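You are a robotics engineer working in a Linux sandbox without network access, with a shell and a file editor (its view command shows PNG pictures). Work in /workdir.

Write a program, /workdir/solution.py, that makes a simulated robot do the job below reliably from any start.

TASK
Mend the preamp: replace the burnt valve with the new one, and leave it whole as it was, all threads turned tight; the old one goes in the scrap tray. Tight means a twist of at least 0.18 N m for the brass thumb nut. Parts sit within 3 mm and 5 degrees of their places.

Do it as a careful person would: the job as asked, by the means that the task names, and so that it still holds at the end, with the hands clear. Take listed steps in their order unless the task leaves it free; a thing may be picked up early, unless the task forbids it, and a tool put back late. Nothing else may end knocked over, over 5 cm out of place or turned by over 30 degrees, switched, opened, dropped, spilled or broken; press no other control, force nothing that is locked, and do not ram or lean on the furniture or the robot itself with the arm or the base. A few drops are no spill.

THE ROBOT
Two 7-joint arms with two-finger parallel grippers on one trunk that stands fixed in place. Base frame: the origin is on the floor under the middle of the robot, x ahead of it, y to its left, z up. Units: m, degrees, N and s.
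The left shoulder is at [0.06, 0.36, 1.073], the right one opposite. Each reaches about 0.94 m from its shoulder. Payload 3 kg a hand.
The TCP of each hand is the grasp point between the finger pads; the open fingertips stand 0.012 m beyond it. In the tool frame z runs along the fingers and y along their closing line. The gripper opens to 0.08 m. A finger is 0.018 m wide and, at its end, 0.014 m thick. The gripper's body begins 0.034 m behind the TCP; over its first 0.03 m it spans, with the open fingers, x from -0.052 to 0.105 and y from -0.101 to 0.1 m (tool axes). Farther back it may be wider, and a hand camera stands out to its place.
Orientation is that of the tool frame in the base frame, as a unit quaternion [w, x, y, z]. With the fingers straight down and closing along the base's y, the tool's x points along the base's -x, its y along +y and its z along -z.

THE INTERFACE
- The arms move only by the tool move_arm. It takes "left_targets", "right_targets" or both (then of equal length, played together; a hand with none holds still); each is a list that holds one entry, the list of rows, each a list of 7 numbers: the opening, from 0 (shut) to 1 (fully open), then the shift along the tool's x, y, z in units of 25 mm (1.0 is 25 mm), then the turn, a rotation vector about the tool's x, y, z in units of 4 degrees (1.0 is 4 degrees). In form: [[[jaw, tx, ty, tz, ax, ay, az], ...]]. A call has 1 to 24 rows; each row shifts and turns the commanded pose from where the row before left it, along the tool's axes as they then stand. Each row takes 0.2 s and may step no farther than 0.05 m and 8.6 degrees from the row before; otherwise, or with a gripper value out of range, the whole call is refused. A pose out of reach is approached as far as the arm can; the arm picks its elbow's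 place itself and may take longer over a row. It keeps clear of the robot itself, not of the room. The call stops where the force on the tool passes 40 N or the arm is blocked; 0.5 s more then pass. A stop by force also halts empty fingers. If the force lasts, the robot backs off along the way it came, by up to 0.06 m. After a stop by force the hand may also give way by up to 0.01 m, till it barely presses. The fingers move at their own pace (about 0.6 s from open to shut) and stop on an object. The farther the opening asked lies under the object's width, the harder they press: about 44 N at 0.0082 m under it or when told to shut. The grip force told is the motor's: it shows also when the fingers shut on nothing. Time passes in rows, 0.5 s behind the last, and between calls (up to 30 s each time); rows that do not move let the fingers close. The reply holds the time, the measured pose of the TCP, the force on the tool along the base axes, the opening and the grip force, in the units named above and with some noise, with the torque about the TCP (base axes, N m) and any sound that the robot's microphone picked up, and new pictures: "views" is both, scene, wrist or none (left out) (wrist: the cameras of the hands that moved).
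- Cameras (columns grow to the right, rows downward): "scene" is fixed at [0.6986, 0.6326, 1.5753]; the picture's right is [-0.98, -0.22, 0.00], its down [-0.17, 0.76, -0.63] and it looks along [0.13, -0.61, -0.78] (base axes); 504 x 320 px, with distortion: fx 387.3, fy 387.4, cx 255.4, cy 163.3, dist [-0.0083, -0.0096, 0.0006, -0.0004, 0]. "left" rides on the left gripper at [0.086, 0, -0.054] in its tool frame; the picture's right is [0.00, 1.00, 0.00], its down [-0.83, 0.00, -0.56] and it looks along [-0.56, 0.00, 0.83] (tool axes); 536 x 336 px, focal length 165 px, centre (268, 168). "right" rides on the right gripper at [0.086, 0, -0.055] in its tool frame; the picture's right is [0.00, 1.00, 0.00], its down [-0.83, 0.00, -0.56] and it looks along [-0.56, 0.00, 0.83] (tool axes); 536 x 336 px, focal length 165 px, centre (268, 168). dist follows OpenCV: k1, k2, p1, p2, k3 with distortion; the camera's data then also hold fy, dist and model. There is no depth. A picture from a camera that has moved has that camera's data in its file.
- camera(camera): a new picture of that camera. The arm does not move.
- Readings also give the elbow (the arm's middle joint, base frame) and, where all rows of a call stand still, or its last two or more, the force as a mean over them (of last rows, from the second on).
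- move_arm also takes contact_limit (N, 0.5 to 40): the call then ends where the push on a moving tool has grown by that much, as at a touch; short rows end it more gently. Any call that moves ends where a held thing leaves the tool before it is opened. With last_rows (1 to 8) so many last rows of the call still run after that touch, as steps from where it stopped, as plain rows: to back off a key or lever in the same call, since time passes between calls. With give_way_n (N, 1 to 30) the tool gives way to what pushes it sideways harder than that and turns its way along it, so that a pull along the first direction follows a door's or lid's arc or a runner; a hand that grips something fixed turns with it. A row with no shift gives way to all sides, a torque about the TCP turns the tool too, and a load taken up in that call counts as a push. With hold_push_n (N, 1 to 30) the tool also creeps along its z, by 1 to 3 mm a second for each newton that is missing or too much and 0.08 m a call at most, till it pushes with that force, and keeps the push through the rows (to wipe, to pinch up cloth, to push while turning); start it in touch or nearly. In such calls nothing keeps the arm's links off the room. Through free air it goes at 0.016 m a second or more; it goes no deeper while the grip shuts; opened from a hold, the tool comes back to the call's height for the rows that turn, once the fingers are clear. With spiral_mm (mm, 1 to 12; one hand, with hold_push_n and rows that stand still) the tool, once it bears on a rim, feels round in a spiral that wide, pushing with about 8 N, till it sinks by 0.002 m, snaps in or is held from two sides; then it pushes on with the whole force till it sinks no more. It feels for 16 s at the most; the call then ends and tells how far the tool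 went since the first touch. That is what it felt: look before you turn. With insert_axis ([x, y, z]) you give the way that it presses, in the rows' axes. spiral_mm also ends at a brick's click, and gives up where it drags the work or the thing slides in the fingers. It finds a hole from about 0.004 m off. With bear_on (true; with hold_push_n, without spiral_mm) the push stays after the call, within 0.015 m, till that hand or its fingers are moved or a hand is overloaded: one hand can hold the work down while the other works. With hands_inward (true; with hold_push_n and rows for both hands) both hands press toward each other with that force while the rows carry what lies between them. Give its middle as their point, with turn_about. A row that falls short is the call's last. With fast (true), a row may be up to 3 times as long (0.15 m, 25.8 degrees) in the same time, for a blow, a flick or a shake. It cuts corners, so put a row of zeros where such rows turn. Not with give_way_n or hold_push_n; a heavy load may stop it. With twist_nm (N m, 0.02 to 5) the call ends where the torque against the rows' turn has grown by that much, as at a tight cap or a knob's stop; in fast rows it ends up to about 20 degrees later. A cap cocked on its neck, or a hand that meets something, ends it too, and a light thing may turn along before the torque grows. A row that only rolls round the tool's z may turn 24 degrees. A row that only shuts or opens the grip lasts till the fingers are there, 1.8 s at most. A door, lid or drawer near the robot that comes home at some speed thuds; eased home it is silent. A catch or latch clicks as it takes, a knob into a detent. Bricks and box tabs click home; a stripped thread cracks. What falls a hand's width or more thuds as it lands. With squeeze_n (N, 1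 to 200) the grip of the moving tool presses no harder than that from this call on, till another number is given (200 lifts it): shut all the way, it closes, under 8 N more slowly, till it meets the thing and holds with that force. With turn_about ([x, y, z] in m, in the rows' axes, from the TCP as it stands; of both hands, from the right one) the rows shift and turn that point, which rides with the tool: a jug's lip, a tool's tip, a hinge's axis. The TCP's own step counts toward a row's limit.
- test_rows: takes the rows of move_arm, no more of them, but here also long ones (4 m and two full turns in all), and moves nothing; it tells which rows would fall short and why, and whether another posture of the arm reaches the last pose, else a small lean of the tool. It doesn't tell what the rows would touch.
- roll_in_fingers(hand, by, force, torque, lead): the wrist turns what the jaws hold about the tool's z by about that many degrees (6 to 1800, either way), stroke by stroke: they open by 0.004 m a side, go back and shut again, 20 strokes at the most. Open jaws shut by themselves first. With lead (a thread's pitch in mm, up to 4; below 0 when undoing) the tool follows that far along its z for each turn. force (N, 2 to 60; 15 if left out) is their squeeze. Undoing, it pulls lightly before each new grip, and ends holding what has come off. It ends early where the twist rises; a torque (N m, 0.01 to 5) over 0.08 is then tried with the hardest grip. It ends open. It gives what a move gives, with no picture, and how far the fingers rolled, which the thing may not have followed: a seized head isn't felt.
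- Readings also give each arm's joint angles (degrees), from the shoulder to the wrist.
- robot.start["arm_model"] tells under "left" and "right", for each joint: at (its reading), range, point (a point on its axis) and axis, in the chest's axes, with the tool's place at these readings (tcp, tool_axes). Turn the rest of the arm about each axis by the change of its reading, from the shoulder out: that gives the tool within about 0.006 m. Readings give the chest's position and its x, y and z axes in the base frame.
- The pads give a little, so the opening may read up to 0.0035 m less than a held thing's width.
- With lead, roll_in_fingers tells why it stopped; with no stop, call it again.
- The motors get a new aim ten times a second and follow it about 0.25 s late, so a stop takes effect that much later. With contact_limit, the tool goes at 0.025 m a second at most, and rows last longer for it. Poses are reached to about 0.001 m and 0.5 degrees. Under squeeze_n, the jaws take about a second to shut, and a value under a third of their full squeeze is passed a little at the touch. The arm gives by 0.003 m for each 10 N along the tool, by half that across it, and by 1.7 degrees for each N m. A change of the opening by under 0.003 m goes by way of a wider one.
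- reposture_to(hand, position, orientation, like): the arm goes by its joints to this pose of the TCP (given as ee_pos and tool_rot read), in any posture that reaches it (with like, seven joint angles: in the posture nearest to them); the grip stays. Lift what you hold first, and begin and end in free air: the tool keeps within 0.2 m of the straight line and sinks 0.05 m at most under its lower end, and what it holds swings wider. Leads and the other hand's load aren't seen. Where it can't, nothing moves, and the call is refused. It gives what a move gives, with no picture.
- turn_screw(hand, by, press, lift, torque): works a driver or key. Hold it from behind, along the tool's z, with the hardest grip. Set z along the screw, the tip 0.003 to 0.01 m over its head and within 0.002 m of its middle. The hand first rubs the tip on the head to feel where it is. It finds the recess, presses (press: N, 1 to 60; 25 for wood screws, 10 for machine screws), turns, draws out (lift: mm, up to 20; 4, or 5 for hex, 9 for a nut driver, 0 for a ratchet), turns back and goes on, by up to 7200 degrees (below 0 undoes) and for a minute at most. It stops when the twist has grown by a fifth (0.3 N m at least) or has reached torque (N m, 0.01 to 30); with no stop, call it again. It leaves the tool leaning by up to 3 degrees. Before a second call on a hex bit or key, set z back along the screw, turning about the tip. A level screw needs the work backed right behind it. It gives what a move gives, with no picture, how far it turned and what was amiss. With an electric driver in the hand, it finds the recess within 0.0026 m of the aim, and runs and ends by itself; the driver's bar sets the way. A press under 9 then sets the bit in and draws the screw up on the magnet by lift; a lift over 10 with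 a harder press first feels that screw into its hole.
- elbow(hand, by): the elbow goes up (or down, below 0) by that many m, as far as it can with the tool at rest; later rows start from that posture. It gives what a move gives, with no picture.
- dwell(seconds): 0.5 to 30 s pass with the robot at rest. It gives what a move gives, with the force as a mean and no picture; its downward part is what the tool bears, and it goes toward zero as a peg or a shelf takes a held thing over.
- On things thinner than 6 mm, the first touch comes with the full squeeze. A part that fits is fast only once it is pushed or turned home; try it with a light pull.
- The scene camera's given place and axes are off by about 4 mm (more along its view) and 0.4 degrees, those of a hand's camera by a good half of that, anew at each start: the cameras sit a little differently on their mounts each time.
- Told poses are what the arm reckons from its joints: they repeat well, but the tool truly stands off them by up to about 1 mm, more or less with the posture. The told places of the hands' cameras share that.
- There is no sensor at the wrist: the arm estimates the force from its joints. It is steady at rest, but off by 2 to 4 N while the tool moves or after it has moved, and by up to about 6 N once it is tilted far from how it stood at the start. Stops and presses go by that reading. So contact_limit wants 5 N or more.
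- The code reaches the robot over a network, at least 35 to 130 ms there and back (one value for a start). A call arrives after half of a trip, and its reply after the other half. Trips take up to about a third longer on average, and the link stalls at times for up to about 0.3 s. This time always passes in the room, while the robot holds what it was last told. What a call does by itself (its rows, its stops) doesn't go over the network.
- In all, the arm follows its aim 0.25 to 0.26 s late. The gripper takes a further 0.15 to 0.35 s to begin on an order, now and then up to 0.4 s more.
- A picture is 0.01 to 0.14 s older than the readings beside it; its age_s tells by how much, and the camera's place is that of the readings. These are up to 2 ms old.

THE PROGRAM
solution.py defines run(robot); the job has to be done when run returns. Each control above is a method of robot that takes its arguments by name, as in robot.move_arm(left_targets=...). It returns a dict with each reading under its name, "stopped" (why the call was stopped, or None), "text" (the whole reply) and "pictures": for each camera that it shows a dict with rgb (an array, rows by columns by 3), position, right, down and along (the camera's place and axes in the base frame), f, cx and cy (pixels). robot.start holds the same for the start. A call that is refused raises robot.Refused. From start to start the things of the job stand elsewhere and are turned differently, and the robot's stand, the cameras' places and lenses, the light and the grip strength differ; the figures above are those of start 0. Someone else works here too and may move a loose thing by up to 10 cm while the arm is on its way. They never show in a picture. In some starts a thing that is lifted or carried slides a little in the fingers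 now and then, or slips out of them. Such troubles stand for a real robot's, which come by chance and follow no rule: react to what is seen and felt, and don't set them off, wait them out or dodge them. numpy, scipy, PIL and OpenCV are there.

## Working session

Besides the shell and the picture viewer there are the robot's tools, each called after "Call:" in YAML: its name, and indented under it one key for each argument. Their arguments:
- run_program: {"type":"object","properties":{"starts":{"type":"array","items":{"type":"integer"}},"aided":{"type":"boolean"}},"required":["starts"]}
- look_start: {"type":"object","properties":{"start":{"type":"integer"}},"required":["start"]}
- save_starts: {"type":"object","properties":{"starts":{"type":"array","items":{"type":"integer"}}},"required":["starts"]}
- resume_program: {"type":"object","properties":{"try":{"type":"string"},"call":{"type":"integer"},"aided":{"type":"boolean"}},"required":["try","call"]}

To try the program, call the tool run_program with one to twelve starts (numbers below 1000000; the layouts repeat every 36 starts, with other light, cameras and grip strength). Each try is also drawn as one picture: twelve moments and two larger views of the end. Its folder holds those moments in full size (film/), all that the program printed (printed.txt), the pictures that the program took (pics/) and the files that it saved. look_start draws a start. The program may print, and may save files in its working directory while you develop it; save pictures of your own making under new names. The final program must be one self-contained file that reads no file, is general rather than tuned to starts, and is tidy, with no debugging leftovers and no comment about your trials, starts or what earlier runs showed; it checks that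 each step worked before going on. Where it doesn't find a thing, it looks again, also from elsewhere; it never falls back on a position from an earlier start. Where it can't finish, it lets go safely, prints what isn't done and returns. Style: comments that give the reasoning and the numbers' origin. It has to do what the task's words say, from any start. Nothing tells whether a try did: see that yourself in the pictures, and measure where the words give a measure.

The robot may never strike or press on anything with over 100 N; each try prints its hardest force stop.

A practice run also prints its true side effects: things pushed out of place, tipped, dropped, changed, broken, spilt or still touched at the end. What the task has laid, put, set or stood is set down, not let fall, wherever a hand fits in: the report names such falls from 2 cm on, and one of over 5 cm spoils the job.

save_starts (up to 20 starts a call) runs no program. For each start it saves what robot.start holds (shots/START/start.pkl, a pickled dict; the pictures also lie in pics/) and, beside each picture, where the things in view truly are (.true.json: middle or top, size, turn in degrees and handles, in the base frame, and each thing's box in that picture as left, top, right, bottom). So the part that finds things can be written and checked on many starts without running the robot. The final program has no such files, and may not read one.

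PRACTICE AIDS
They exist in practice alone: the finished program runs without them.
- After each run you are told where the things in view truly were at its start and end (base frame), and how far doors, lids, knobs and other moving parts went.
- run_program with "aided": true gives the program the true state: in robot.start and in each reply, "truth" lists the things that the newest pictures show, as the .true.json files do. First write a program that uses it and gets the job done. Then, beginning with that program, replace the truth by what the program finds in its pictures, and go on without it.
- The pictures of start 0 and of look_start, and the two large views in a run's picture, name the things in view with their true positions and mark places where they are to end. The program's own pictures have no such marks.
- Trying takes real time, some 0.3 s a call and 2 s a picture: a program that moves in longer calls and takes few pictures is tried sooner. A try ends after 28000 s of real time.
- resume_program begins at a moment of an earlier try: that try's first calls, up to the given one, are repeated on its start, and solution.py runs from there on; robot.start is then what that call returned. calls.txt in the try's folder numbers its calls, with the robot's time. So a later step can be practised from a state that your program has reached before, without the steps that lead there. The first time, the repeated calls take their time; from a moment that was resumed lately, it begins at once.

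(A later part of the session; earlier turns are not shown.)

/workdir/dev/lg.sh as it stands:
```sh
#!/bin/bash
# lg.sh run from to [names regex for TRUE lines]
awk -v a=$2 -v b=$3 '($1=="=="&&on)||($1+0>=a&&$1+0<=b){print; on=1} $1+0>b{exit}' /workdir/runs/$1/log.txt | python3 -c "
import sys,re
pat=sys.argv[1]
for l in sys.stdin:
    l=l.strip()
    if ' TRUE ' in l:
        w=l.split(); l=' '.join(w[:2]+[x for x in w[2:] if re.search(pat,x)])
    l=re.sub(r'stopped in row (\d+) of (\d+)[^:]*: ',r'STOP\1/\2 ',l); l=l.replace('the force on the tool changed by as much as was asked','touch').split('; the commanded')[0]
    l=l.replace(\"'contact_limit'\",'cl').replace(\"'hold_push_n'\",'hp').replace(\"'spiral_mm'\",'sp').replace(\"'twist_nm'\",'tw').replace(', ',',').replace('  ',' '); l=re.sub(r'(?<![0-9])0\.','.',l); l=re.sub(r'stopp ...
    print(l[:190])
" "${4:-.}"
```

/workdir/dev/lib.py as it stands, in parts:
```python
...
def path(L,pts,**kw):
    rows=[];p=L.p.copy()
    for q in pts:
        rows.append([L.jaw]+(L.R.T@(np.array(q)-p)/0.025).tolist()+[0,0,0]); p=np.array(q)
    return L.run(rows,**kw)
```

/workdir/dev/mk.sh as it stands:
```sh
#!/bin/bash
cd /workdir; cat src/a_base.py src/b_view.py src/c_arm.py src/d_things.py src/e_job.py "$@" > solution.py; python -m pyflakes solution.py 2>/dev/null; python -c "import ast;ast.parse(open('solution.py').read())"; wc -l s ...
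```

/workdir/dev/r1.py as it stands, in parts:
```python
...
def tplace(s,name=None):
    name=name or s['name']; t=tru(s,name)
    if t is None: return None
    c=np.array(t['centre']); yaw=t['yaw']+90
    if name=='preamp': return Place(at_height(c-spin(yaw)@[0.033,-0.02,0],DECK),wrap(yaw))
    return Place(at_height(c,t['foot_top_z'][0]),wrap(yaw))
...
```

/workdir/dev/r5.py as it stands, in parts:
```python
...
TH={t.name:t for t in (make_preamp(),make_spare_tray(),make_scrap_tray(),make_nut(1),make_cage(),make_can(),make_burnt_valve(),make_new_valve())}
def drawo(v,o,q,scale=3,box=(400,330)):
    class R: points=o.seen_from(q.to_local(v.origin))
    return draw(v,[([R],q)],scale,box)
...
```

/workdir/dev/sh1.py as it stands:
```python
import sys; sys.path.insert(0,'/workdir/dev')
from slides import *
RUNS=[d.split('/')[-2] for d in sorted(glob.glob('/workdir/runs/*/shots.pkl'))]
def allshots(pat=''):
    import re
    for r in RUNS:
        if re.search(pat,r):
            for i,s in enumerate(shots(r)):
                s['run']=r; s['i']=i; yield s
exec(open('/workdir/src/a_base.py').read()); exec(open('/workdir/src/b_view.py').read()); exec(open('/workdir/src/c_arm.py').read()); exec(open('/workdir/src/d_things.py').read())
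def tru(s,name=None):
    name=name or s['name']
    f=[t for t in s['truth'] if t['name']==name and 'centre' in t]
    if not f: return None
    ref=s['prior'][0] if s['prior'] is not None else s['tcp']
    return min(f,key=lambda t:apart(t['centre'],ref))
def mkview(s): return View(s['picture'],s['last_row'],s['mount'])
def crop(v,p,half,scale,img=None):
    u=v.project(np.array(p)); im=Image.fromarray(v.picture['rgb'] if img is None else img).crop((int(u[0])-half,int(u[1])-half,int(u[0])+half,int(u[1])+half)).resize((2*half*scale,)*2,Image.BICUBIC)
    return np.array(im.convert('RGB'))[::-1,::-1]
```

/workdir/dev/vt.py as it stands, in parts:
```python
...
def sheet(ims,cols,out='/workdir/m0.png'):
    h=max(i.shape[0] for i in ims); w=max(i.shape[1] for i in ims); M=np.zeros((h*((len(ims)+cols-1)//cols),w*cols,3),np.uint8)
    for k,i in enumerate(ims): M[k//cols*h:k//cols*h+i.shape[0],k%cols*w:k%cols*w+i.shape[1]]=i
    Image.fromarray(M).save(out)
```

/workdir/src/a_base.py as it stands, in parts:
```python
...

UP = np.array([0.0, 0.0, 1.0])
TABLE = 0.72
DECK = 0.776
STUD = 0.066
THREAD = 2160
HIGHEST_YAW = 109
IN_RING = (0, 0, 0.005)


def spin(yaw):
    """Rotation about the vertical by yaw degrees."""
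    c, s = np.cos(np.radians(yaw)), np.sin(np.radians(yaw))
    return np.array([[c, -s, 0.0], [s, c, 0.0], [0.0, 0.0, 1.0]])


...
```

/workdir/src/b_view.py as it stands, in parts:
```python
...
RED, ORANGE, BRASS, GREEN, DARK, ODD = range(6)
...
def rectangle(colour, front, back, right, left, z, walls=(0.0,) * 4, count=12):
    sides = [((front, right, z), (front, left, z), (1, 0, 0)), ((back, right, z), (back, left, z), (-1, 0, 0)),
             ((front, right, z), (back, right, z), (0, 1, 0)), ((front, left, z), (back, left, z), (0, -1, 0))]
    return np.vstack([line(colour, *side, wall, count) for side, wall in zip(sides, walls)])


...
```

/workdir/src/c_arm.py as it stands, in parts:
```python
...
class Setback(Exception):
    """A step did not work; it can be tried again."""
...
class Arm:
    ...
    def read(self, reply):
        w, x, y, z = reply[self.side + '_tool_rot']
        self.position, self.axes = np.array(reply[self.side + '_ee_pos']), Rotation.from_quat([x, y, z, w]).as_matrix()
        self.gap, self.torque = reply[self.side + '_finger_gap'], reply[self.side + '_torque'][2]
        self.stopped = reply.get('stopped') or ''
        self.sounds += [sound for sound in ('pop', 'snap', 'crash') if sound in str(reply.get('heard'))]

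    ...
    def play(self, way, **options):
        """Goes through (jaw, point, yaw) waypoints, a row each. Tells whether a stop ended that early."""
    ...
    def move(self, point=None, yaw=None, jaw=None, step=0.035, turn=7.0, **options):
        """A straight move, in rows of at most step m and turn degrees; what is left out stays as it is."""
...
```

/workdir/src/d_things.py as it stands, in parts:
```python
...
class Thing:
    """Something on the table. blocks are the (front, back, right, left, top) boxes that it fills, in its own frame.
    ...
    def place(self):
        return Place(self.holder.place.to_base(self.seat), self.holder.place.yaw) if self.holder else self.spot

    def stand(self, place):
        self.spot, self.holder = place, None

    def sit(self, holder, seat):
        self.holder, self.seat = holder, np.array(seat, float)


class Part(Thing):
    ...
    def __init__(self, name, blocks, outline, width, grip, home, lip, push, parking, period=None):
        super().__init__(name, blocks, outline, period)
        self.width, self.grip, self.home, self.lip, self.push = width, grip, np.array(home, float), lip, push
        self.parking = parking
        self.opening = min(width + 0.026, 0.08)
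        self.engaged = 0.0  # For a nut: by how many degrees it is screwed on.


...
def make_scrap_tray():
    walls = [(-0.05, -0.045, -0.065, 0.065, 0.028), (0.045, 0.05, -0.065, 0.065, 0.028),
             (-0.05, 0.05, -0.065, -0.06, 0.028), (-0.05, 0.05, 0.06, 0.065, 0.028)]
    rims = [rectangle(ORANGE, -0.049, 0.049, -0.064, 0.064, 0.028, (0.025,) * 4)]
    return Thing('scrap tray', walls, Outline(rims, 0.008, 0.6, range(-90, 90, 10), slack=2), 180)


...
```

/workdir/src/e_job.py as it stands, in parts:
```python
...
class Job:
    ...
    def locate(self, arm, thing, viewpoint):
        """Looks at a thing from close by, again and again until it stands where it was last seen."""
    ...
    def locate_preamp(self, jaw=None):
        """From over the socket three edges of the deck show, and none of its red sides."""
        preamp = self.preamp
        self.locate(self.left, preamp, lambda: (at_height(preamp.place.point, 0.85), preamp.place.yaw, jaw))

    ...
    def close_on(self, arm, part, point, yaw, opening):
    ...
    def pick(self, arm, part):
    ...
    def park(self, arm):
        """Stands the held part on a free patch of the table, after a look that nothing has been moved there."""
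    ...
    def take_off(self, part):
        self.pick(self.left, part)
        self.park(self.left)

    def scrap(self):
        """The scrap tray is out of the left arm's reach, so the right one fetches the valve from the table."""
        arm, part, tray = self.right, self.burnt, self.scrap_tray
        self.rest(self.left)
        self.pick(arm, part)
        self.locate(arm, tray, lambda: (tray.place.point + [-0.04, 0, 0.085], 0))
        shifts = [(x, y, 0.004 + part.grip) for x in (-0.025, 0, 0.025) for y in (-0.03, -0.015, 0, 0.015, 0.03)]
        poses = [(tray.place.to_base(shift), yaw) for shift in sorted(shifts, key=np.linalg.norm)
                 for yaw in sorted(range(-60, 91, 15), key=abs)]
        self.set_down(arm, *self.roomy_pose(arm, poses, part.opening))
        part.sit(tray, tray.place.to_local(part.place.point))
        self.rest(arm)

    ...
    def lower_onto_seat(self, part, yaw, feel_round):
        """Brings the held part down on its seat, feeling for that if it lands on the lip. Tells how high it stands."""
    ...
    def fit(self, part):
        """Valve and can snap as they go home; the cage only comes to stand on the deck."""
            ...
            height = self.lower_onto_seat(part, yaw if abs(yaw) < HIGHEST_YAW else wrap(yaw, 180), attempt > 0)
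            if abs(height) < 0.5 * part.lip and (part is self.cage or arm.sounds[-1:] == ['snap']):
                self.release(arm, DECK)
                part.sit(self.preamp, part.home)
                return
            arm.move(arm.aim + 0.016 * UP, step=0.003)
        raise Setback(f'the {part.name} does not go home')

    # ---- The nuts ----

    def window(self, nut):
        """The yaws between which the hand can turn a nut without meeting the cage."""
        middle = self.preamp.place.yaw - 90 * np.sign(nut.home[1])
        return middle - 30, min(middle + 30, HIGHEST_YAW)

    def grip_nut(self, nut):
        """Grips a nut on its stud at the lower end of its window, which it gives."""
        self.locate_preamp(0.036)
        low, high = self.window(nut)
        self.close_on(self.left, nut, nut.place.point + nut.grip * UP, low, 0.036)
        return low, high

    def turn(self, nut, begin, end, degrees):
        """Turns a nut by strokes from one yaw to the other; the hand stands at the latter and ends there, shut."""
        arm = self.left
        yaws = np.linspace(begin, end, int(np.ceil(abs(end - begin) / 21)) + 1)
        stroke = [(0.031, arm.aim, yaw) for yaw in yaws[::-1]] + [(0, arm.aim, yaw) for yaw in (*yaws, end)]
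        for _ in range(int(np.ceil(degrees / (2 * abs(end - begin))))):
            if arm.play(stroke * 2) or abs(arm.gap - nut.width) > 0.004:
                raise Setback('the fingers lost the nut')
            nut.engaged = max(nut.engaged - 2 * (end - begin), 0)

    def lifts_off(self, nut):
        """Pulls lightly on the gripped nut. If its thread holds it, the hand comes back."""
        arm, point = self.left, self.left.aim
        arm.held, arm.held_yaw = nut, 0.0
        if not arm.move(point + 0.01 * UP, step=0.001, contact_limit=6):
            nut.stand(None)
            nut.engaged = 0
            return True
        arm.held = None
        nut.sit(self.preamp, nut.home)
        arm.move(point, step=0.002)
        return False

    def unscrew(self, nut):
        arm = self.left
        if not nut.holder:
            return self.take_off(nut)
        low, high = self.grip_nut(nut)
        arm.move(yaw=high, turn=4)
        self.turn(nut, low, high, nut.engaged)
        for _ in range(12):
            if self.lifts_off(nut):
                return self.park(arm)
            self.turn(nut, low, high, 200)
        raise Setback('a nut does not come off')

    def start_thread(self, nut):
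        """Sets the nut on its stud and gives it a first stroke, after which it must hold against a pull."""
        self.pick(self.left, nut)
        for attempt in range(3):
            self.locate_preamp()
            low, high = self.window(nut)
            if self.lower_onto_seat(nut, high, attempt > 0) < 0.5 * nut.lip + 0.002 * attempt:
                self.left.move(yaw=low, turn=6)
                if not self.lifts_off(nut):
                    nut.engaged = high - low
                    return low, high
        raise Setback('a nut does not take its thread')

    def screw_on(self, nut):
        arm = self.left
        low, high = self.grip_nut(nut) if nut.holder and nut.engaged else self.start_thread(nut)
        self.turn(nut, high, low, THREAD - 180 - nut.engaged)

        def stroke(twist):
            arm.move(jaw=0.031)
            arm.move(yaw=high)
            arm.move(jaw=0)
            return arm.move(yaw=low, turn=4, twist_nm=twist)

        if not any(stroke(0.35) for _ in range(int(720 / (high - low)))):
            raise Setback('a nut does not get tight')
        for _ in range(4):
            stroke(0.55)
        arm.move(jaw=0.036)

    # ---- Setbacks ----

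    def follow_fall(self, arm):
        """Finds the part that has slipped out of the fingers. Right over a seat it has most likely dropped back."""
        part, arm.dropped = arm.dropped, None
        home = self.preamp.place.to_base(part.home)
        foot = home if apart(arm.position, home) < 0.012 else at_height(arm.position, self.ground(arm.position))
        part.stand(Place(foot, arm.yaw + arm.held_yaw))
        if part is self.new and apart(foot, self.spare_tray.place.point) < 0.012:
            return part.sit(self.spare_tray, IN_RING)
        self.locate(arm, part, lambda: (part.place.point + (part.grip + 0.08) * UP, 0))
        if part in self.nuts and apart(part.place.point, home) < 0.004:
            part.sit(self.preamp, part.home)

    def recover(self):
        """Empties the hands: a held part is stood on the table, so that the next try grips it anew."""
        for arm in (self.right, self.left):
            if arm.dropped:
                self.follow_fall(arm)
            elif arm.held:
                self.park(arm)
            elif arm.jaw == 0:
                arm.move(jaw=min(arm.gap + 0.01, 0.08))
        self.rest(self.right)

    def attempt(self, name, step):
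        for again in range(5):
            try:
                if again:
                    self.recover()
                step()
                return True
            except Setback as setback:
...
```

```bash
cd /workdir/dev; cat r1.py; cat > r6.py <<'E'
import sys; sys.path.insert(0,'/workdir/dev')
from r5 import *
ims=[]
for s in allshots('026'):
    if s['name']=='scrap tray':
        v=mkview(s); o=TH['scrap tray'].outline; s['prior']=s['prior'] or (s['tcp'],0); p=tplace(s,'scrap tray')
        sc,q=o.fit(v,p); print(s['run'],s['n'],sc,(q.point-p.point)*1000,s['tcp'])
        if s['side']=='right': ims.append(drawo(v,o,p,2,(520,330)))
        elif '33' in s['run']: ims.append(drawo(v,o,p,6,(520,330)))
sheet(ims[:4],2)
E
python r6.py
```

```text
import sys; sys.path.insert(0,'/workdir/dev')
from sh1 import *
def tplace(s,name=None):
    name=name or s['name']; t=tru(s,name)
    if t is None: return None
    c=np.array(t['centre']); yaw=t['yaw']+90
    if name=='preamp': return Place(at_height(c-spin(yaw)@[0.033,-0.02,0],DECK),wrap(yaw))
    return Place(at_height(c,t['foot_top_z'][0]),wrap(yaw))
if __name__=='__main__':
  # mean profiles along local lines
  def prof(name,pts,colours,round_=False):
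    out={c:[] for c in colours}
    for s in allshots('02[13]'):
        if s['name']!=name or s['i']<3 or s['side']!='left' and name!='burnt valve' and name!='scrap tray': continue
        p=tplace(s)
        if p is None or s['tcp'][2]-p.point[2]<0.07: continue
        v=mkview(s)
        if round_: p.yaw=bearing(p.point-v.origin)
        for c in colours: out[c].append(v.sample(v.maps[c],p.to_base(pts)))
    for c in colours: print(name,c,len(out[c]),'\n',np.round(np.median(out[c],0),1))
  L=lambda a,b,n: np.linspace(a,b,n)
  print('valve near side z 0..50 step2'); prof('burnt valve',L((-.0105,0,0),(-.0105,0,.05),26),['dark'],True)
  print('valve across at z .02, -16..16 step 1'); prof('burnt valve',L((0,-.016,.016),(0,.016,.016),33),['dark'],True)
  print('valve across at z .036, -16..16 step 1'); prof('burnt valve',L((0,-.016,.038),(0,.016,.038),33),['dark'],True)
  print('can top across -22..22'); prof('valve shield can',L((0,-.022,.058),(0,.022,.058),45),['dark'],True); prof('valve shield can',L((-.022,0,.058),(.022,0,.058),45),['dark'],True)
  print('nut top across -18..18'); prof('brass thumb nut',L((0,-.018,.016),(0,.018,.016),37),['dark','brass'],True); prof('brass thumb nut',L((-.022,0,.016),(.018,0,.016),41),['dark','brass'],True)
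026_start14 3 1.0 [ 1.8302 -0.8628  0.    ] [0.6803 0.1297 0.9997]
026_start14 160 0.7419354838709677 [0.9869 0.0842 0.    ] [ 0.7607 -0.1318  0.8054]
026_start33 3 0.75 [-0.5825 -4.0514  0.    ] [0.6805 0.13   1.    ]
026_start33 155 0.6129032258064516 [ 0.9555 -0.9357  0.    ] [ 0.7616 -0.1483  0.8046]
026_start33 157 0.6216216216216216 [ 0.9427 -0.9854  0.    ] [ 0.7771 -0.1483  0.8054]
026_start50 3 0.9791666666666666 [ 3.2173 -0.6077  0.    ] [0.6789 0.1295 0.9999]
026_start50 159 0.71875 [ 4.1432 -2.4944  0.    ] [ 0.7627 -0.1325  0.8061]
```

```bash
cd /workdir/dev; grep -n "def sheet" -A6 *.py | head -12; ls -lt /workdir/*.png /tmp/*.png 2>/dev/null | head -3
```

```text
vt.py:27:def sheet(ims,cols,out='/workdir/m0.png'):
vt.py-28-    h=max(i.shape[0] for i in ims); w=max(i.shape[1] for i in ims); M=np.zeros((h*((len(ims)+cols-1)//cols),w*cols,3),np.uint8)
vt.py-29-    for k,i in enumerate(ims): M[k//cols*h:k//cols*h+i.shape[0],k%cols*w:k%cols*w+i.shape[1]]=i
vt.py-30-    Image.fromarray(M).save(out)
-rw-r--r-- 1 agent agent  627717 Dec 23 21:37 /workdir/m0.png
-rw-r--r-- 1 agent agent 1365327 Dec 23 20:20 /workdir/m1.png
-rw-r--r-- 1 agent agent  526953 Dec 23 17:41 /workdir/v.png
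```

View /workdir/m0.png

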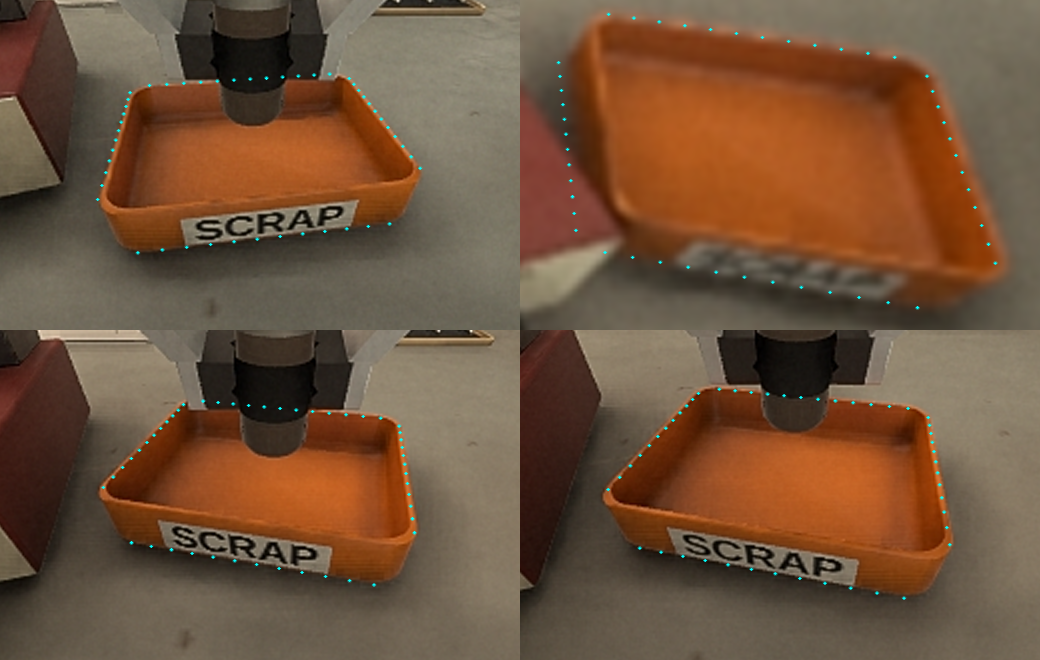

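```bash
cd /workdir; python - <<'E'
import re
p='src/d_things.py'; s=open(p).read()
old=s[s.index("    rims = [rectangle(ORANGE"):s.index("    return Thing('scrap tray'")]
new='''    edge = rectangle(ORANGE, -0.049, 0.049, -0.064, 0.064, 0.028, (0.025,) * 4)
    rims = [edge[(edge[:, 1] > -0.048) | (abs(edge[:, 2]) > 0.04)]]  # A white label covers the middle of its front.
'''
s=s.replace(old,new)
s=s.replace("self.engaged = 0.0  # For a nut: by how many degrees it is screwed on.","self.engaged = 0  # For a nut: by how many flats it is screwed on.")
open(p,'w').write(s)

p='src/e_job.py'; s=open(p).read()
s=s.replace("self.locate(arm, tray, lambda: (tray.place.point + [-0.04, 0, 0.085], 0))","self.locate(arm, tray, lambda: (tray.place.point + 0.085 * UP, 0))")
a=s.index("    # ---- The nuts ----"); b=s.index("    # ---- Setbacks ----")
new='''    # ---- The nuts ----

    def window(self, nut):
        """The yaws between which the hand turns a nut: one flat apart, so that each stroke grips the next flats.

        More than 32 degrees off square the hand meets the cage. Where the wrist's range cuts the window short,
        the closing fingers turn the nut the rest of the way.
        """
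        square_on = self.preamp.place.yaw - 90 * np.sign(nut.home[1])
        high = min(square_on + FLAT / 2, HIGHEST_YAW)
        return max(high - FLAT, square_on - 32), high

    def grip_nut(self, nut):
        """Grips a nut on its stud, coming down square to the cage where there is most room. Gives its window."""
        self.locate_preamp(0.036)
        low, high = self.window(nut)
        yaw = min(self.preamp.place.yaw - 90 * np.sign(nut.home[1]), high)
        self.close_on(self.left, nut, nut.place.point + nut.grip * UP, yaw, 0.036)
        return low, high

    def stroke(self, begin, end):
        """Waypoints that open the fingers clear of a nut's corners, swing them back and shut them again."""
        point = self.left.aim
        return [(0.031, point, yaw) for yaw in np.linspace(end, begin, 3)] + [(0, point, begin)]

    def turn(self, nut, begin, end, flats):
        """Turns a nut by strokes from one yaw to the other; the hand stands at the latter and ends there, shut."""
        arm = self.left
        # The last row only lets the wrist catch up before the fingers open.
        stroke = self.stroke(begin, end) + [(0, arm.aim, yaw) for yaw in ((begin + end) / 2, end, end)]
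        for done in range(0, flats, 3):
            strokes = min(3, flats - done)
            if arm.play(stroke * strokes) or abs(arm.gap - nut.width) > 0.004:
                raise Setback('the fingers lost the nut')
            nut.engaged = max(nut.engaged + (strokes if begin > end else -strokes), 0)

    def lifts_off(self, nut):
        """Pulls lightly on the gripped nut. If its thread holds it, the hand comes back."""
        arm, point = self.left, self.left.aim
        arm.held, arm.held_yaw = nut, 0.0
        if not arm.move(point + 0.01 * UP, step=0.001, contact_limit=6):
            nut.stand(None)
            nut.engaged = 0
            return True
        arm.held = None
        nut.sit(self.preamp, nut.home)
        arm.move(point, step=0.002)
        return False

    def unscrew(self, nut):
        arm = self.left
        if not nut.holder:
            return self.take_off(nut)
        low, high = self.grip_nut(nut)
        arm.move(yaw=high, turn=4)
        self.turn(nut, low, high, nut.engaged)
        for _ in range(THREAD // 3):
            if self.lifts_off(nut):
                return self.park(arm)
            self.turn(nut, low, high, 3)
        raise Setback('a nut does not come off')

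    def start_thread(self, nut):
        """Sets the nut on its stud and gives it a first stroke, after which it must hold against a pull."""
        self.pick(self.left, nut)
        for attempt in range(3):
            self.locate_preamp()
            low, high = self.window(nut)
            if self.lower_onto_seat(nut, high, attempt > 0) < 0.5 * nut.lip + 0.002 * attempt:
                self.left.move(yaw=low, turn=6)
                if not self.lifts_off(nut):
                    nut.engaged = 1
                    return low, high
        raise Setback('a nut does not take its thread')

    def stands_fast(self, low, high):
        """A slow tightening stroke. Tells whether the nut stood fast and forced the fingers over its corners.

        The twist that the arm reports is too noisy for 0.18 N m, but the opening is exact: it stays the same while
        the nut follows, and changes by 0.8 mm or more if it does not. To spread fingers that press with 32 N or
        more on flats 10 mm long takes over 0.3 N m.
        """
        arm, gaps = self.left, []
        arm.play(self.stroke(high, low))
        for yaw in np.linspace(high, low, 4)[1:]:
            if arm.move(yaw=yaw, turn=5):
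                raise Setback('the hand met something while tightening a nut')
            gaps.append(arm.gap)
        return np.ptp(gaps) > 0.0005

    def screw_on(self, nut):
        arm = self.left
        low, high = self.grip_nut(nut) if nut.holder and nut.engaged else self.start_thread(nut)
        arm.move(yaw=low, turn=4)
        self.turn(nut, high, low, THREAD - nut.engaged)
        in_a_row = 0
        for _ in range(THREAD):
            # Once may be the fingers settling from the corners onto the flats.
            in_a_row = in_a_row + 1 if self.stands_fast(low, high) else 0
            if in_a_row == 3:
                return arm.move(jaw=0.036)
        nut.engaged = 0
        raise Setback('a nut does not get tight')

'''
s=s[:a]+new+s[b:]
open(p,'w').write(s)

p='src/a_base.py'; s=open(p).read()
a=s.index("UP = np.array"); b=s.index("\n\ndef spin")
s='''"""Mends a valve preamp: takes off nuts, cage and shield can, swaps the valve and builds it all up again.

The left hand does the work on the preamp; the right one only takes the burnt valve to the scrap tray. Each thing is
found by its outline in a hand camera's picture just before it is needed, and each step is checked by the fingers'
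opening, by touch or by sound. Lengths are in m, angles in degrees and points in the base frame unless said otherwise.
"""
'''+s[:a]+'''UP = np.array([0.0, 0.0, 1.0])
TABLE = 0.72  # Height of the table top, measured by touch.
DECK = 0.776  # Height of the preamp's top, likewise.
STUD = 0.066  # Each of the two studs stands this far to the side of the valve's socket.
FLAT = 45  # A thumb nut has eight flats.
THREAD = 48  # Six turns, counted in flats, take a nut from the top of its stud down to the cage's flange.
HIGHEST_YAW = 110  # Over the preamp, the left wrist's last joint reaches its limit just beyond this.
IN_RING = (0, 0, 0.005)  # The new valve's foot in the frame of its tray.
'''+s[b:]
open(p,'w').write(s)

p='src/c_arm.py'; s=open(p).read()
s=s.replace("        self.gap, self.torque = reply[self.side + '_finger_gap'], reply[self.side + '_torque'][2]\n        self.stopped = reply.get('stopped') or ''\n","        self.gap, self.stopped = reply[self.side + '_finger_gap'], reply.get('stopped') or ''\n")
open(p,'w').write(s)
E
dev/mk.sh dev/w_log.py dev/w_vis.py; cd dev; python r5.py 026 'scrap tray' | cut -c1-400; python r6.py
```

```text
992 solution.py
scrap tray         target=True n=7 share pct0,10,50 [0.75 0.78 0.95] false top [(0.62, '14.10'), (0.67, '50.10'), (0.71, '33.11')] err50,100 [1.4 4.8] low []
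scrap tray         target=False n=9 share pct0,10,50 [0.   0.52 0.9 ] false top [(0.53, '14.1'), (0.53, '50.0'), (0.53, '50.1')] err50,100 [2.2 4.7] low [('33.19', 0.0)]
  sec 0.65
026_start14 3 0.95 [ 0.543  -1.0077  0.    ] [0.6803 0.1297 0.9997]
026_start14 160 0.9583333333333334 [0.9869 0.0842 0.    ] [ 0.7607 -0.1318  0.8054]
026_start33 3 0.9 [-0.885  -3.9387  0.    ] [0.6805 0.13   1.    ]
026_start33 155 0.7916666666666666 [ 0.9555 -0.9357  0.    ] [ 0.7616 -0.1483  0.8046]
026_start33 157 0.7931034482758621 [ 0.9427 -0.9854  0.    ] [ 0.7771 -0.1483  0.8054]
026_start50 3 0.95 [ 1.9353 -0.7982  0.    ] [0.6789 0.1295 0.9999]
026_start50 159 0.9583333333333334 [ 4.1295 -2.4787  0.    ] [ 0.7627 -0.1325  0.8061]
```

Call:
run_program:
  starts: [86,69,39,40,41,42,43,44]
  aided: true

```text
start 86: the program ran to its end; ended at 418 s after 99 calls; force stops 0; side effects: none; picture: runs/029_start86/film.png
truly, at the start (base frame, m): preamp middle [0.81, 0.103, 0.777], turned -70.0 degrees; valve cage middle [0.771, 0.11, 0.811], turned -70.0 degrees; new valve middle [0.799, 0.343, 0.75], turned -73.0 degrees; valve shield can middle [0.771, 0.11, 0.807], turned -70.0 degrees; brass thumb nut middle [0.749, 0.172, 0.787], turned -70.0 degrees; brass thumb nut middle [0.794, 0.048, 0.787], turned -70.0 degrees; scrap tray top [0.8, -0.132, 0.724], turned -82.0 degrees; preamp level knob middle [0.761, -0.003, 0.747], turned to 83.0 degrees (shut 0.0, open 300.0); preamp bass knob middle [0.746, 0.04, 0.747], turned to 65.0 degrees (shut 0.0, open 300.0); scrap tray middle [0.8, -0.132, 0.734], turned -82.0 degrees; preamp gain knob middle [0.73, 0.082, 0.747], turned to 47.0 degrees (shut 0.0, open 300.0); spare valve tray middle [0.799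, 0.343, 0.729], turned -73.0 degrees
truly, at the end (base frame, m): preamp middle [0.812, 0.102, 0.777], turned -70.0 degrees; valve cage middle [0.774, 0.111, 0.811], turned -70.0 degrees; new valve middle [0.799, 0.343, 0.75], turned -73.0 degrees; valve shield can middle [0.773, 0.11, 0.807], turned -70.0 degrees; brass thumb nut middle [0.621, 0.276, 0.728], turned 24.0 degrees; brass thumb nut middle [0.778, 0.01, 0.784], turned -34.0 degrees; scrap tray top [0.8, -0.132, 0.724], turned -82.0 degrees; spare valve tray middle [0.799, 0.343, 0.729], turned -73.0 degrees; preamp gain knob middle [0.732, 0.081, 0.747], turned to 47.0 degrees (shut 0.0, open 300.0)
truly, parts that move: preamp level knob turns from 0 (shut) to 300 (open) degrees: 83 at the start, 83 to 83 on the way, 83 at the end; preamp bass knob turns from 0 (shut) to 300 (open) degrees: 65 at the start, 65 to 65 on the way, 65 at the end; preamp gain knob turns from 0 (shut) to 300 (open) degrees: 47 at the start, 47 to 47 on the way, 47 at the end
Setback in "take off the right nut": the brass thumb nut slipped out of the fingers.
DROP brass thumb nut n 95 hand [0.796  0.0492 0.8792] thumbnut[0.621,0.276,0.728]y24.0t0 thumbnut[0.778,0.01,0.784]y-34.0t180
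Setback in "take off the right nut": the left hand met something on its way.
Setback in "take off the right nut": there is no room for the left hand.
Setback in "take off the right nut": there is no room for the left hand.
Setback in "take off the right nut": there is no room for the left hand.
Not done: take off the right nut; take off the cage; take off the shield can; pull the burnt valve; put the burnt valve in the scrap tray; fit the new valve; fit the shield can; fit the cage; screw on the left nut; screw on the right nut.
t 417.5 calls 99

start 69: the program ran to its end; ended at 1111 s after 392 calls; force stops 0; side effects: none; picture: runs/029_start69/film.png
truly, at the start (base frame, m): preamp middle [0.783, 0.085, 0.777], turned -74.0 degrees; valve cage middle [0.745, 0.095, 0.811], turned -74.0 degrees; new valve middle [0.808, 0.322, 0.75], turned -81.0 degrees; valve shield can middle [0.745, 0.095, 0.807], turned -74.0 degrees; brass thumb nut middle [0.727, 0.159, 0.787], turned -74.0 degrees; brass thumb nut middle [0.763, 0.032, 0.787], turned -74.0 degrees; scrap tray top [0.803, -0.146, 0.724], turned -102.0 degrees; preamp gain knob middle [0.702, 0.07, 0.747], turned to 47.0 degrees (shut 0.0, open 300.0); preamp level knob middle [0.726, -0.016, 0.747], turned to 83.0 degrees (shut 0.0, open 300.0); preamp bass knob middle [0.714, 0.027, 0.747], turned to 65.0 degrees (shut 0.0, open 300.0); spare valve tray middle [0.808, 0.322, 0.729], turned -81.0 degrees
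truly, at the end (base frame, m): preamp middle [0.78, 0.085, 0.777], turned -74.0 degrees; valve cage middle [0.742, 0.094, 0.811], turned -74.0 degrees; valve shield can middle [0.742, 0.095, 0.807], turned -74.0 degrees; brass thumb nut middle [0.724, 0.158, 0.787], turned -111.0 degrees; brass thumb nut middle [0.76, 0.031, 0.787], turned -107.0 degrees; burnt valve middle [0.804, -0.147, 0.749], turned -91.0 degrees; scrap tray top [0.803, -0.146, 0.724], turned -102.0 degrees; spare valve tray middle [0.808, 0.322, 0.729], turned -81.0 degrees; preamp gain knob middle [0.699, 0.069, 0.747], turned to 47.0 degrees (shut 0.0, open 300.0)
truly, parts that move: preamp gain knob turns from 0 (shut) to 300 (open) degrees: 47 at the start, 47 to 47 on the way, 47 at the end; preamp level knob turns from 0 (shut) to 300 (open) degrees: 83 at the start, 83 to 83 on the way, 83 at the end; preamp bass knob turns from 0 (shut) to 300 (open) degrees: 65 at the start, 65 to 65 on the way, 65 at the end
The preamp is mended.
t 1110.9 calls 392

start 39: the program ran to its end; ended at 928 s after 308 calls; force stops 0; side effects: none; picture: runs/029_start39/film.png
truly, at the start (base frame, m): preamp middle [0.791, 0.095, 0.777], turned -111.0 degrees; valve cage middle [0.767, 0.126, 0.811], turned -111.0 degrees; new valve middle [0.805, 0.347, 0.75], turned -104.0 degrees; valve shield can middle [0.767, 0.126, 0.807], turned -111.0 degrees; brass thumb nut middle [0.79, 0.188, 0.787], turned -111.0 degrees; brass thumb nut middle [0.743, 0.065, 0.787], turned -111.0 degrees; scrap tray top [0.822, -0.145, 0.724], turned -91.0 degrees; preamp gain knob middle [0.717, 0.132, 0.747], turned to 47.0 degrees (shut 0.0, open 300.0); spare valve tray middle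 [0.805, 0.347, 0.729], turned -104.0 degrees; preamp bass knob middle [0.701, 0.09, 0.747], turned to 65.0 degrees (shut 0.0, open 300.0); preamp level knob middle [0.685, 0.048, 0.747], turned to 83.0 degrees (shut 0.0, open 300.0); scrap tray middle [0.822, -0.145, 0.734], turned -91.0 degrees
truly, at the end (base frame, m): preamp middle [0.791, 0.096, 0.777], turned -111.0 degrees; valve cage middle [0.766, 0.126, 0.811], turned -110.0 degrees; valve shield can middle [0.766, 0.127, 0.807], turned -110.0 degrees; brass thumb nut middle [0.79, 0.188, 0.787], turned -117.0 degrees; brass thumb nut middle [0.743, 0.065, 0.787], turned -103.0 degrees; burnt valve middle [0.823, -0.146, 0.749], turned -120.0 degrees; scrap tray top [0.822, -0.145, 0.724], turned -91.0 degrees; spare valve tray middle [0.804, 0.345, 0.729], turned -104.0 degrees; preamp gain knob middle [0.717, 0.132, 0.747], turned to 47.0 degrees (shut 0.0, open 300.0); preamp bass knob middle [0.701, 0.09, 0.747], turned to 65.0 degrees (shut 0.0, open 300.0)
truly, parts that move: preamp gain knob turns from 0 (shut) to 300 (open) degrees: 47 at the start, 47 to 47 on the way, 47 at the end; preamp bass knob turns from 0 (shut) to 300 (open) degrees: 65 at the start, 65 to 65 on the way, 65 at the end; preamp level knob turns from 0 (shut) to 300 (open) degrees: 83 at the start, 83 to 83 on the way, 83 at the end
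The preamp is mended.
t 927.4 calls 308

start 40: the program ran to its end; ended at 889 s after 294 calls; force stops 0; side effects: none; picture: runs/029_start40/film.png
truly, at the start (base frame, m): preamp middle [0.805, 0.093, 0.777], turned -97.0 degrees; valve cage middle [0.773, 0.117, 0.811], turned -97.0 degrees; new valve middle [0.804, 0.364, 0.75], turned -124.0 degrees; valve shield can middle [0.773, 0.117, 0.807], turned -97.0 degrees; brass thumb nut middle [0.781, 0.182, 0.787], turned -97.0 degrees; brass thumb nut middle [0.766, 0.051, 0.787], turned -97.0 degrees; scrap tray top [0.801, -0.165, 0.724], turned -78.0 degrees; preamp level knob middle [0.713, 0.021, 0.747], turned to 83.0 degrees (shut 0.0, open 300.0); scrap tray middle [0.801, -0.165, 0.734], turned -78.0 degrees; preamp bass knob middle [0.719, 0.065, 0.747], turned to 65.0 degrees (shut 0.0, open 300.0); preamp gain knob middle [0.724, 0.11, 0.747], turned to 47.0 degrees (shut 0.0, open 300.0)
truly, at the end (base frame, m): preamp middle [0.804, 0.093, 0.777], turned -97.0 degrees; valve cage middle [0.771, 0.116, 0.811], turned -97.0 degrees; valve shield can middle [0.772, 0.117, 0.807], turned -97.0 degrees; brass thumb nut middle [0.78, 0.182, 0.787], turned -89.0 degrees; brass thumb nut middle [0.764, 0.051, 0.787], turned -87.0 degrees; burnt valve middle [0.802, -0.166, 0.749], turned -90.0 degrees; scrap tray top [0.801, -0.165, 0.724], turned -78.0 degrees; spare valve tray middle [0.804, 0.364, 0.729], turned -124.0 degrees; preamp gain knob middle [0.723, 0.11, 0.747], turned to 47.0 degrees (shut 0.0, open 300.0)
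truly, parts that move: preamp level knob turns from 0 (shut) to 300 (open) degrees: 83 at the start, 83 to 83 on the way, 83 at the end; preamp bass knob turns from 0 (shut) to 300 (open) degrees: 65 at the start, 65 to 65 on the way, 65 at the end; preamp gain knob turns from 0 (shut) to 300 (open) degrees: 47 at the start, 47 to 47 on the way, 47 at the end
The preamp is mended.
t 888.6 calls 294

start 41: the program ran to its end; ended at 941 s after 306 calls; force stops 0; side effects: none; picture: runs/029_start41/film.png
truly, at the start (base frame, m): preamp middle [0.804, 0.108, 0.777], turned -84.0 degrees; valve cage middle [0.769, 0.124, 0.811], turned -84.0 degrees; new valve middle [0.796, 0.33, 0.75], turned -67.0 degrees; valve shield can middle [0.769, 0.124, 0.807], turned -84.0 degrees; brass thumb nut middle [0.762, 0.19, 0.787], turned -84.0 degrees; brass thumb nut middle [0.775, 0.058, 0.787], turned -84.0 degrees; scrap tray top [0.793, -0.151, 0.724], turned -104.0 degrees; scrap tray middle [0.793, -0.151, 0.734], turned -104.0 degrees; preamp level knob middle [0.731, 0.017, 0.747], turned to 83.0 degrees (shut 0.0, open 300.0); preamp bass knob middle [0.726, 0.062, 0.747], turned to 65.0 degrees (shut 0.0, open 300.0); preamp gain knob middle [0.722, 0.107, 0.747], turned to 47.0 degrees (shut 0.0, open 300.0)
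truly, at the end (base frame, m): preamp middle [0.804, 0.107, 0.777], turned -84.0 degrees; valve cage middle [0.767, 0.123, 0.811], turned -84.0 degrees; valve shield can middle [0.768, 0.124, 0.807], turned -84.0 degrees; brass thumb nut middle [0.762, 0.19, 0.787], turned -74.0 degrees; brass thumb nut middle [0.775, 0.058, 0.787], turned -84.0 degrees; burnt valve middle [0.794, -0.154, 0.749], turned -90.0 degrees; scrap tray top [0.793, -0.151, 0.724], turned -104.0 degrees; spare valve tray middle [0.796, 0.33, 0.729], turned -67.0 degrees; preamp gain knob middle [0.721, 0.107, 0.747], turned to 47.0 degrees (shut 0.0, open 300.0)
truly, parts that move: preamp level knob turns from 0 (shut) to 300 (open) degrees: 83 at the start, 83 to 83 on the way, 83 at the end; preamp bass knob turns from 0 (shut) to 300 (open) degrees: 65 at the start, 65 to 65 on the way, 65 at the end; preamp gain knob turns from 0 (shut) to 300 (open) degrees: 47 at the start, 47 to 47 on the way, 47 at the end
MOVED valve cage [0.6204 0.1248 0.72  ] -> [0.669  0.1777 0.72  ] n180 wanted=True true [0.668 0.177 0.72 ]
The preamp is mended.
t 940.7 calls 306

start 42: the program ran to its end; ended at 966 s after 330 calls; force stops 0; side effects: none; picture: runs/029_start42/film.png
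truly, at the start (base frame, m): preamp middle [0.807, 0.086, 0.777], turned -77.0 degrees; valve cage middle [0.77, 0.098, 0.811], turned -77.0 degrees; new valve middle [0.822, 0.365, 0.75], turned -59.0 degrees; valve shield can middle [0.77, 0.098, 0.807], turned -77.0 degrees; brass thumb nut middle [0.755, 0.162, 0.787], turned -77.0 degrees; brass thumb nut middle [0.784, 0.033, 0.787], turned -77.0 degrees; scrap tray top [0.824, -0.15, 0.724], turned -68.0 degrees; preamp level knob middle [0.745, -0.013, 0.747], turned to 83.0 degrees (shut 0.0, open 300.0); preamp bass knob middle [0.735, 0.031, 0.747], turned to 65.0 degrees (shut 0.0, open 300.0); scrap tray middle [0.824, -0.15, 0.734], turned -68.0 degrees; preamp gain knob middle [0.725, 0.075, 0.747], turned to 47.0 degrees (shut 0.0, open 300.0); spare valve tray middle [0.822, 0.365, 0.729], turned -59.0 degrees
truly, at the end (base frame, m): preamp middle [0.807, 0.085, 0.777], turned -77.0 degrees; valve cage middle [0.769, 0.098, 0.811], turned -76.0 degrees; valve shield can middle [0.769, 0.097, 0.807], turned -77.0 degrees; brass thumb nut middle [0.754, 0.161, 0.787], turned -65.0 degrees; brass thumb nut middle [0.784, 0.033, 0.787], turned -83.0 degrees; burnt valve middle [0.826, -0.152, 0.749], turned -90.0 degrees; scrap tray top [0.824, -0.15, 0.724], turned -68.0 degrees; spare valve tray middle [0.822, 0.365, 0.729], turned -59.0 degrees
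truly, parts that move: preamp level knob turns from 0 (shut) to 300 (open) degrees: 83 at the start, 83 to 83 on the way, 83 at the end; preamp bass knob turns from 0 (shut) to 300 (open) degrees: 65 at the start, 65 to 65 on the way, 65 at the end; preamp gain knob turns from 0 (shut) to 300 (open) degrees: 47 at the start, 47 to 47 on the way, 47 at the end
The preamp is mended.
t 965.7 calls 330

start 43: the program ran to its end; ended at 990 s after 331 calls; force stops 1, the hardest at 40 N; side effects: none; picture: runs/029_start43/film.png
truly, at the start (base frame, m): preamp middle [0.796, 0.095, 0.777], turned -76.0 degrees; valve cage middle [0.758, 0.106, 0.811], turned -76.0 degrees; new valve middle [0.805, 0.331, 0.75], turned -114.0 degrees; valve shield can middle [0.758, 0.106, 0.807], turned -76.0 degrees; brass thumb nut middle [0.741, 0.17, 0.787], turned -76.0 degrees; brass thumb nut middle [0.774, 0.042, 0.787], turned -76.0 degrees; scrap tray top [0.824, -0.186, 0.724], turned -107.0 degrees; preamp level knob middle [0.737, -0.005, 0.747], turned to 83.0 degrees (shut 0.0, open 300.0); preamp bass knob middle [0.725, 0.039, 0.747], turned to 65.0 degrees (shut 0.0, open 300.0); scrap tray middle [0.824, -0.186, 0.734], turned -107.0 degrees; preamp gain knob middle [0.714, 0.082, 0.747], turned to 47.0 degrees (shut 0.0, open 300.0)
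truly, at the end (base frame, m): preamp middle [0.797, 0.095, 0.777], turned -76.0 degrees; valve cage middle [0.761, 0.106, 0.811], turned -76.0 degrees; valve shield can middle [0.76, 0.107, 0.807], turned -76.0 degrees; brass thumb nut middle [0.744, 0.171, 0.787], turned -71.0 degrees; brass thumb nut middle [0.775, 0.043, 0.787], turned 5.0 degrees; burnt valve middle [0.83, -0.188, 0.749], turned -90.0 degrees; scrap tray top [0.824, -0.186, 0.724], turned -107.0 degrees; spare valve tray middle [0.805, 0.331, 0.729], turned -114.0 degrees; preamp gain knob middle [0.716, 0.083, 0.747], turned to 47.0 degrees (shut 0.0, open 300.0)
truly, parts that move: preamp level knob turns from 0 (shut) to 300 (open) degrees: 83 at the start, 83 to 83 on the way, 83 at the end; preamp bass knob turns from 0 (shut) to 300 (open) degrees: 65 at the start, 65 to 65 on the way, 65 at the end; preamp gain knob turns from 0 (shut) to 300 (open) degrees: 47 at the start, 47 to 47 on the way, 47 at the end
MOVED scrap tray [ 0.8235 -0.1894  0.72  ] -> [ 0.85   -0.1781  0.72  ] n143 wanted=True true [ 0.824 -0.186  0.72 ]
MOVED scrap tray [ 0.85   -0.1781  0.72  ] -> [ 0.8173 -0.1685  0.72  ] n145 wanted=True true [ 0.824 -0.186  0.72 ]
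MOVED scrap tray [ 0.8173 -0.1685  0.72  ] -> [ 0.8279 -0.1888  0.72  ] n147 wanted=True true [ 0.824 -0.186  0.72 ]
Setback in "screw on the left nut": the fingers lost the nut.
The preamp is mended.
t 989.8 calls 331

start 44: the program ran to its end; ended at 949 s after 321 calls; force stops 0; side effects: none; picture: runs/029_start44/film.png
truly, at the start (base frame, m): preamp middle [0.791, 0.104, 0.777], turned -104.0 degrees; valve cage middle [0.763, 0.131, 0.811], turned -104.0 degrees; new valve middle [0.819, 0.359, 0.75], turned -97.0 degrees; valve shield can middle [0.763, 0.131, 0.807], turned -104.0 degrees; brass thumb nut middle [0.779, 0.195, 0.787], turned -104.0 degrees; brass thumb nut middle [0.747, 0.067, 0.787], turned -104.0 degrees; scrap tray top [0.816, -0.13, 0.724], turned -106.0 degrees; preamp gain knob middle [0.713, 0.131, 0.747], turned to 47.0 degrees (shut 0.0, open 300.0); spare valve tray middle [0.819, 0.359, 0.729], turned -97.0 degrees; preamp bass knob middle [0.702, 0.087, 0.747], turned to 65.0 degrees (shut 0.0, open 300.0)
truly, at the end (base frame, m): preamp middle [0.784, 0.106, 0.777], turned -107.0 degrees; valve cage middle [0.758, 0.134, 0.811], turned -106.0 degrees; valve shield can middle [0.759, 0.135, 0.807], turned -107.0 degrees; brass thumb nut middle [0.776, 0.199, 0.787], turned -97.0 degrees; brass thumb nut middle [0.739, 0.072, 0.787], turned -97.0 degrees; burnt valve middle [0.817, -0.129, 0.749], turned -120.0 degrees; scrap tray top [0.816, -0.13, 0.724], turned -106.0 degrees; spare valve tray middle [0.819, 0.359, 0.729], turned -97.0 degrees; preamp gain knob middle [0.708, 0.137, 0.747], turned to 47.0 degrees (shut 0.0, open 300.0); preamp bass knob middle [0.695, 0.094,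 0.747], turned to 65.0 degrees (shut 0.0, open 300.0)
truly, parts that move: preamp gain knob turns from 0 (shut) to 300 (open) degrees: 47 at the start, 47 to 47 on the way, 47 at the end; preamp bass knob turns from 0 (shut) to 300 (open) degrees: 65 at the start, 65 to 65 on the way, 65 at the end; preamp level knob turns from 0 (shut) to 300 (open) degrees: 83 at the start, 83 to 83 on the way, 83 at the end
Setback in "screw on the right nut": the brass thumb nut slipped out of the fingers.
DROP brass thumb nut n 268 hand [0.7447 0.0683 0.8678] thumbnut[0.777,0.199,0.787]y-97.0t0 thumbnut[0.741,0.072,0.793]y-60.0t0
The preamp is mended.
t 949.3 calls 321
```

```bash
cd /workdir; python dev/sum.py 029 f | cut -c1-700; dev/lg.sh 029_start86 84 99 'nut'
```

```text
029_start39
   160 push13 SPIRAL z0.8133->0.8049 dxy-0.1,0.3 snap |   176 push8 SPIRAL z0.8173->0.806 dxy-0.7,1.7 snap |   192 push6 z0.8203->0.8203 dxy0.5,-0.1  |   209 push5 z0.8044->0.8043 dxy0.3,-0.1  |   219 push5 SPIRAL z0.8047->0.8013 dxy-1.4,2.4  |   272 push5 z0.8035->0.8035 dxy0.0,0.0  |
029_start40
   161 push13 SPIRAL z0.815->0.8068 dxy0.2,-0.1 snap |   177 push8 z0.8067->0.8068 dxy0.0,0.0 snap |   192 push6 z0.8168->0.8168 dxy0.0,0.0  |   209 push5 z0.801->0.801 dxy0.0,0.0  |   258 push5 SPIRAL z0.808->0.8041 dxy-0.9,0.8  |
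029_start41
   159 push13 SPIRAL z0.8171->0.8073 dxy-0.2,0.1 snap |   175 push8 z0.8066->0.8066 dxy0.0,0.0 snap |   193 push6 z0.8152->0.8152 dxy0.1,-0.1  |   210 push5 z0.8042->0.8042 dxy0.2,-0.1  |   221 push5 SPIRAL z0.8037->0.8005 dxy-0.1,1.0  |   270 push5 SPIRAL z0.8069->0.803 dxy-1.7,1.3  |
029_start42
   164 push13 SPIRAL z0.8162->0.807 dxy-0.3,0.1 snap |   180 push8 SPIRAL z0.8175->0.8063 dxy-1.4,0.3 snap |   196 push6 SPIRAL z0.8324->0.8201 dxy-0.8,1.6  |   213 push5 SPIRAL z0.8075->0.8034 dxy-1.7,2.1  |   262 push5 SPIRAL z0.8079->0.8038 dxy-1.5,2.5  |
029_start43
   171 push13 z0.8122->0.808 dxy0.1,-0.1 snap |   187 push8 SPIRAL z0.8142->0.8034 dxy0.6,2.3 snap |   203 push6 z0.8208->0.8207 dxy0.1,0.0  |   220 push5 z0.8032->0.803 dxy-0.1,0.0  |   231 push5 SPIRAL z0.8034->0.7999 dxy-1.5,-0.6  |   291 push5 SPIRAL z0.8074->0.8033 dxy-2.2,3.6  |
029_start44
   159 push13 SPIRAL z0.8178->0.8075 dxy0.1,0.0 snap |   175 push8 z0.8061->0.8061 dxy0.0,0.0 snap |   191 push6 z0.8168->0.8167 dxy-0.2,0.1  |   208 push5 z0.8022->0.8022 dxy0.0,0.0  |   257 push5 SPIRAL z0.8104->0.8067 dxy-0.9,1.1  |   266 push5 SPIRAL z0.8131->0.81 dxy-0.3,0.2  |   285 push5 z0.8028->0.8028 dxy0.0,0.0  |
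029_start69
   174 push13 SPIRAL z0.814->0.8059 dxy-0.4,0.2 snap |   190 push8 z0.808->0.808 dxy0.0,0.0 snap |   206 push6 SPIRAL z0.8279->0.8147 dxy-1.1,2.8  |   223 push5 z0.8032->0.8031 dxy0.3,-0.1  |   233 push5 SPIRAL z0.8031->0.7998 dxy2.3,-2.9  |   243 push5 SPIRAL z0.8038->0.7999 dxy1.4,-3.4  |   296 push5 z0.8033->0.8033 dxy0.0,0.0  |
029_start86

84 t379 l n10 {cl: 6} [.796 .0486 .8032] y110.0 g.0249/43 F[.3,.3,-.4] Tz.23 STOP5 touch
85 t380 l n1 [.796 .0486 .8032] y110.0 g.0249/43 F[.5,.0,-.8] Tz.22
86 t388 l n21 [.7958 .0491 .8032] y109.8 g.0249/43 F[-10.6,3.8,4.4] Tz.29
87 t389 l n10 {cl: 6} [.7958 .0491 .8032] y109.8 g.0249/43 F[1.0,1.7,.8] Tz.32 STOP1 touch
88 t389 l n1 [.7958 .0491 .8032] y110.0 g.0249/43 F[-5.0,3.7,2.4] Tz.32
89 t398 l n21 [.796 .0485 .8033] y110.1 g.0249/43 F[-.1,.3,2.8] Tz.32
90 t399 l n10 {cl: 6} [.796 .0485 .8033] y110.0 g.0249/43 F[.7,.2,.1] Tz.27 STOP5 touch
91 t400 l n1 [.796 .0485 .8033] y110.0 g.0249/42 F[.9,.3,.1] Tz.26
92 t408 l n21 [.796 .0485 .8034] y110.0 g.0246/43 F[2.2,.6,.3] Tz.41
93 t411 l n10 {cl: 6} [.7962 .0488 .8137] y109.8 g.0246/43 F[1.0,.6,-.2] Tz.11
94 t412 l n2 [.796 .0492 .8792] y109.8 g.0/30 F[-.2,1.0,.6] Tz.38
95 TRUE thumbnut[.621,.276,.728]y24.0t0 thumbnut[.778,.01,.784]y-34.0t180
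== recover
96 t412 l n16 [.796 .0489 .8797] y109.8 g.0/30 F[.0,1.9,.0] Tz.17 STOP1 the held thing left the tool
== recover
97 t414 l n1 [.796 .0489 .8797] y109.8 g.0099/0 F[-.1,2.0,.0] Tz.16
== recover
== recover
== clear the hands 97 413.7
== recover
98 t418 l n16 [.5799 .4194 .9997] y-.1 g.0099/0 F[1.0,.8,.4] Tz.19
99 TRUE thumbnut[.621,.276,.728]y24.0t0 thumbnut[.778,.01,.784]y-34.0t180
```

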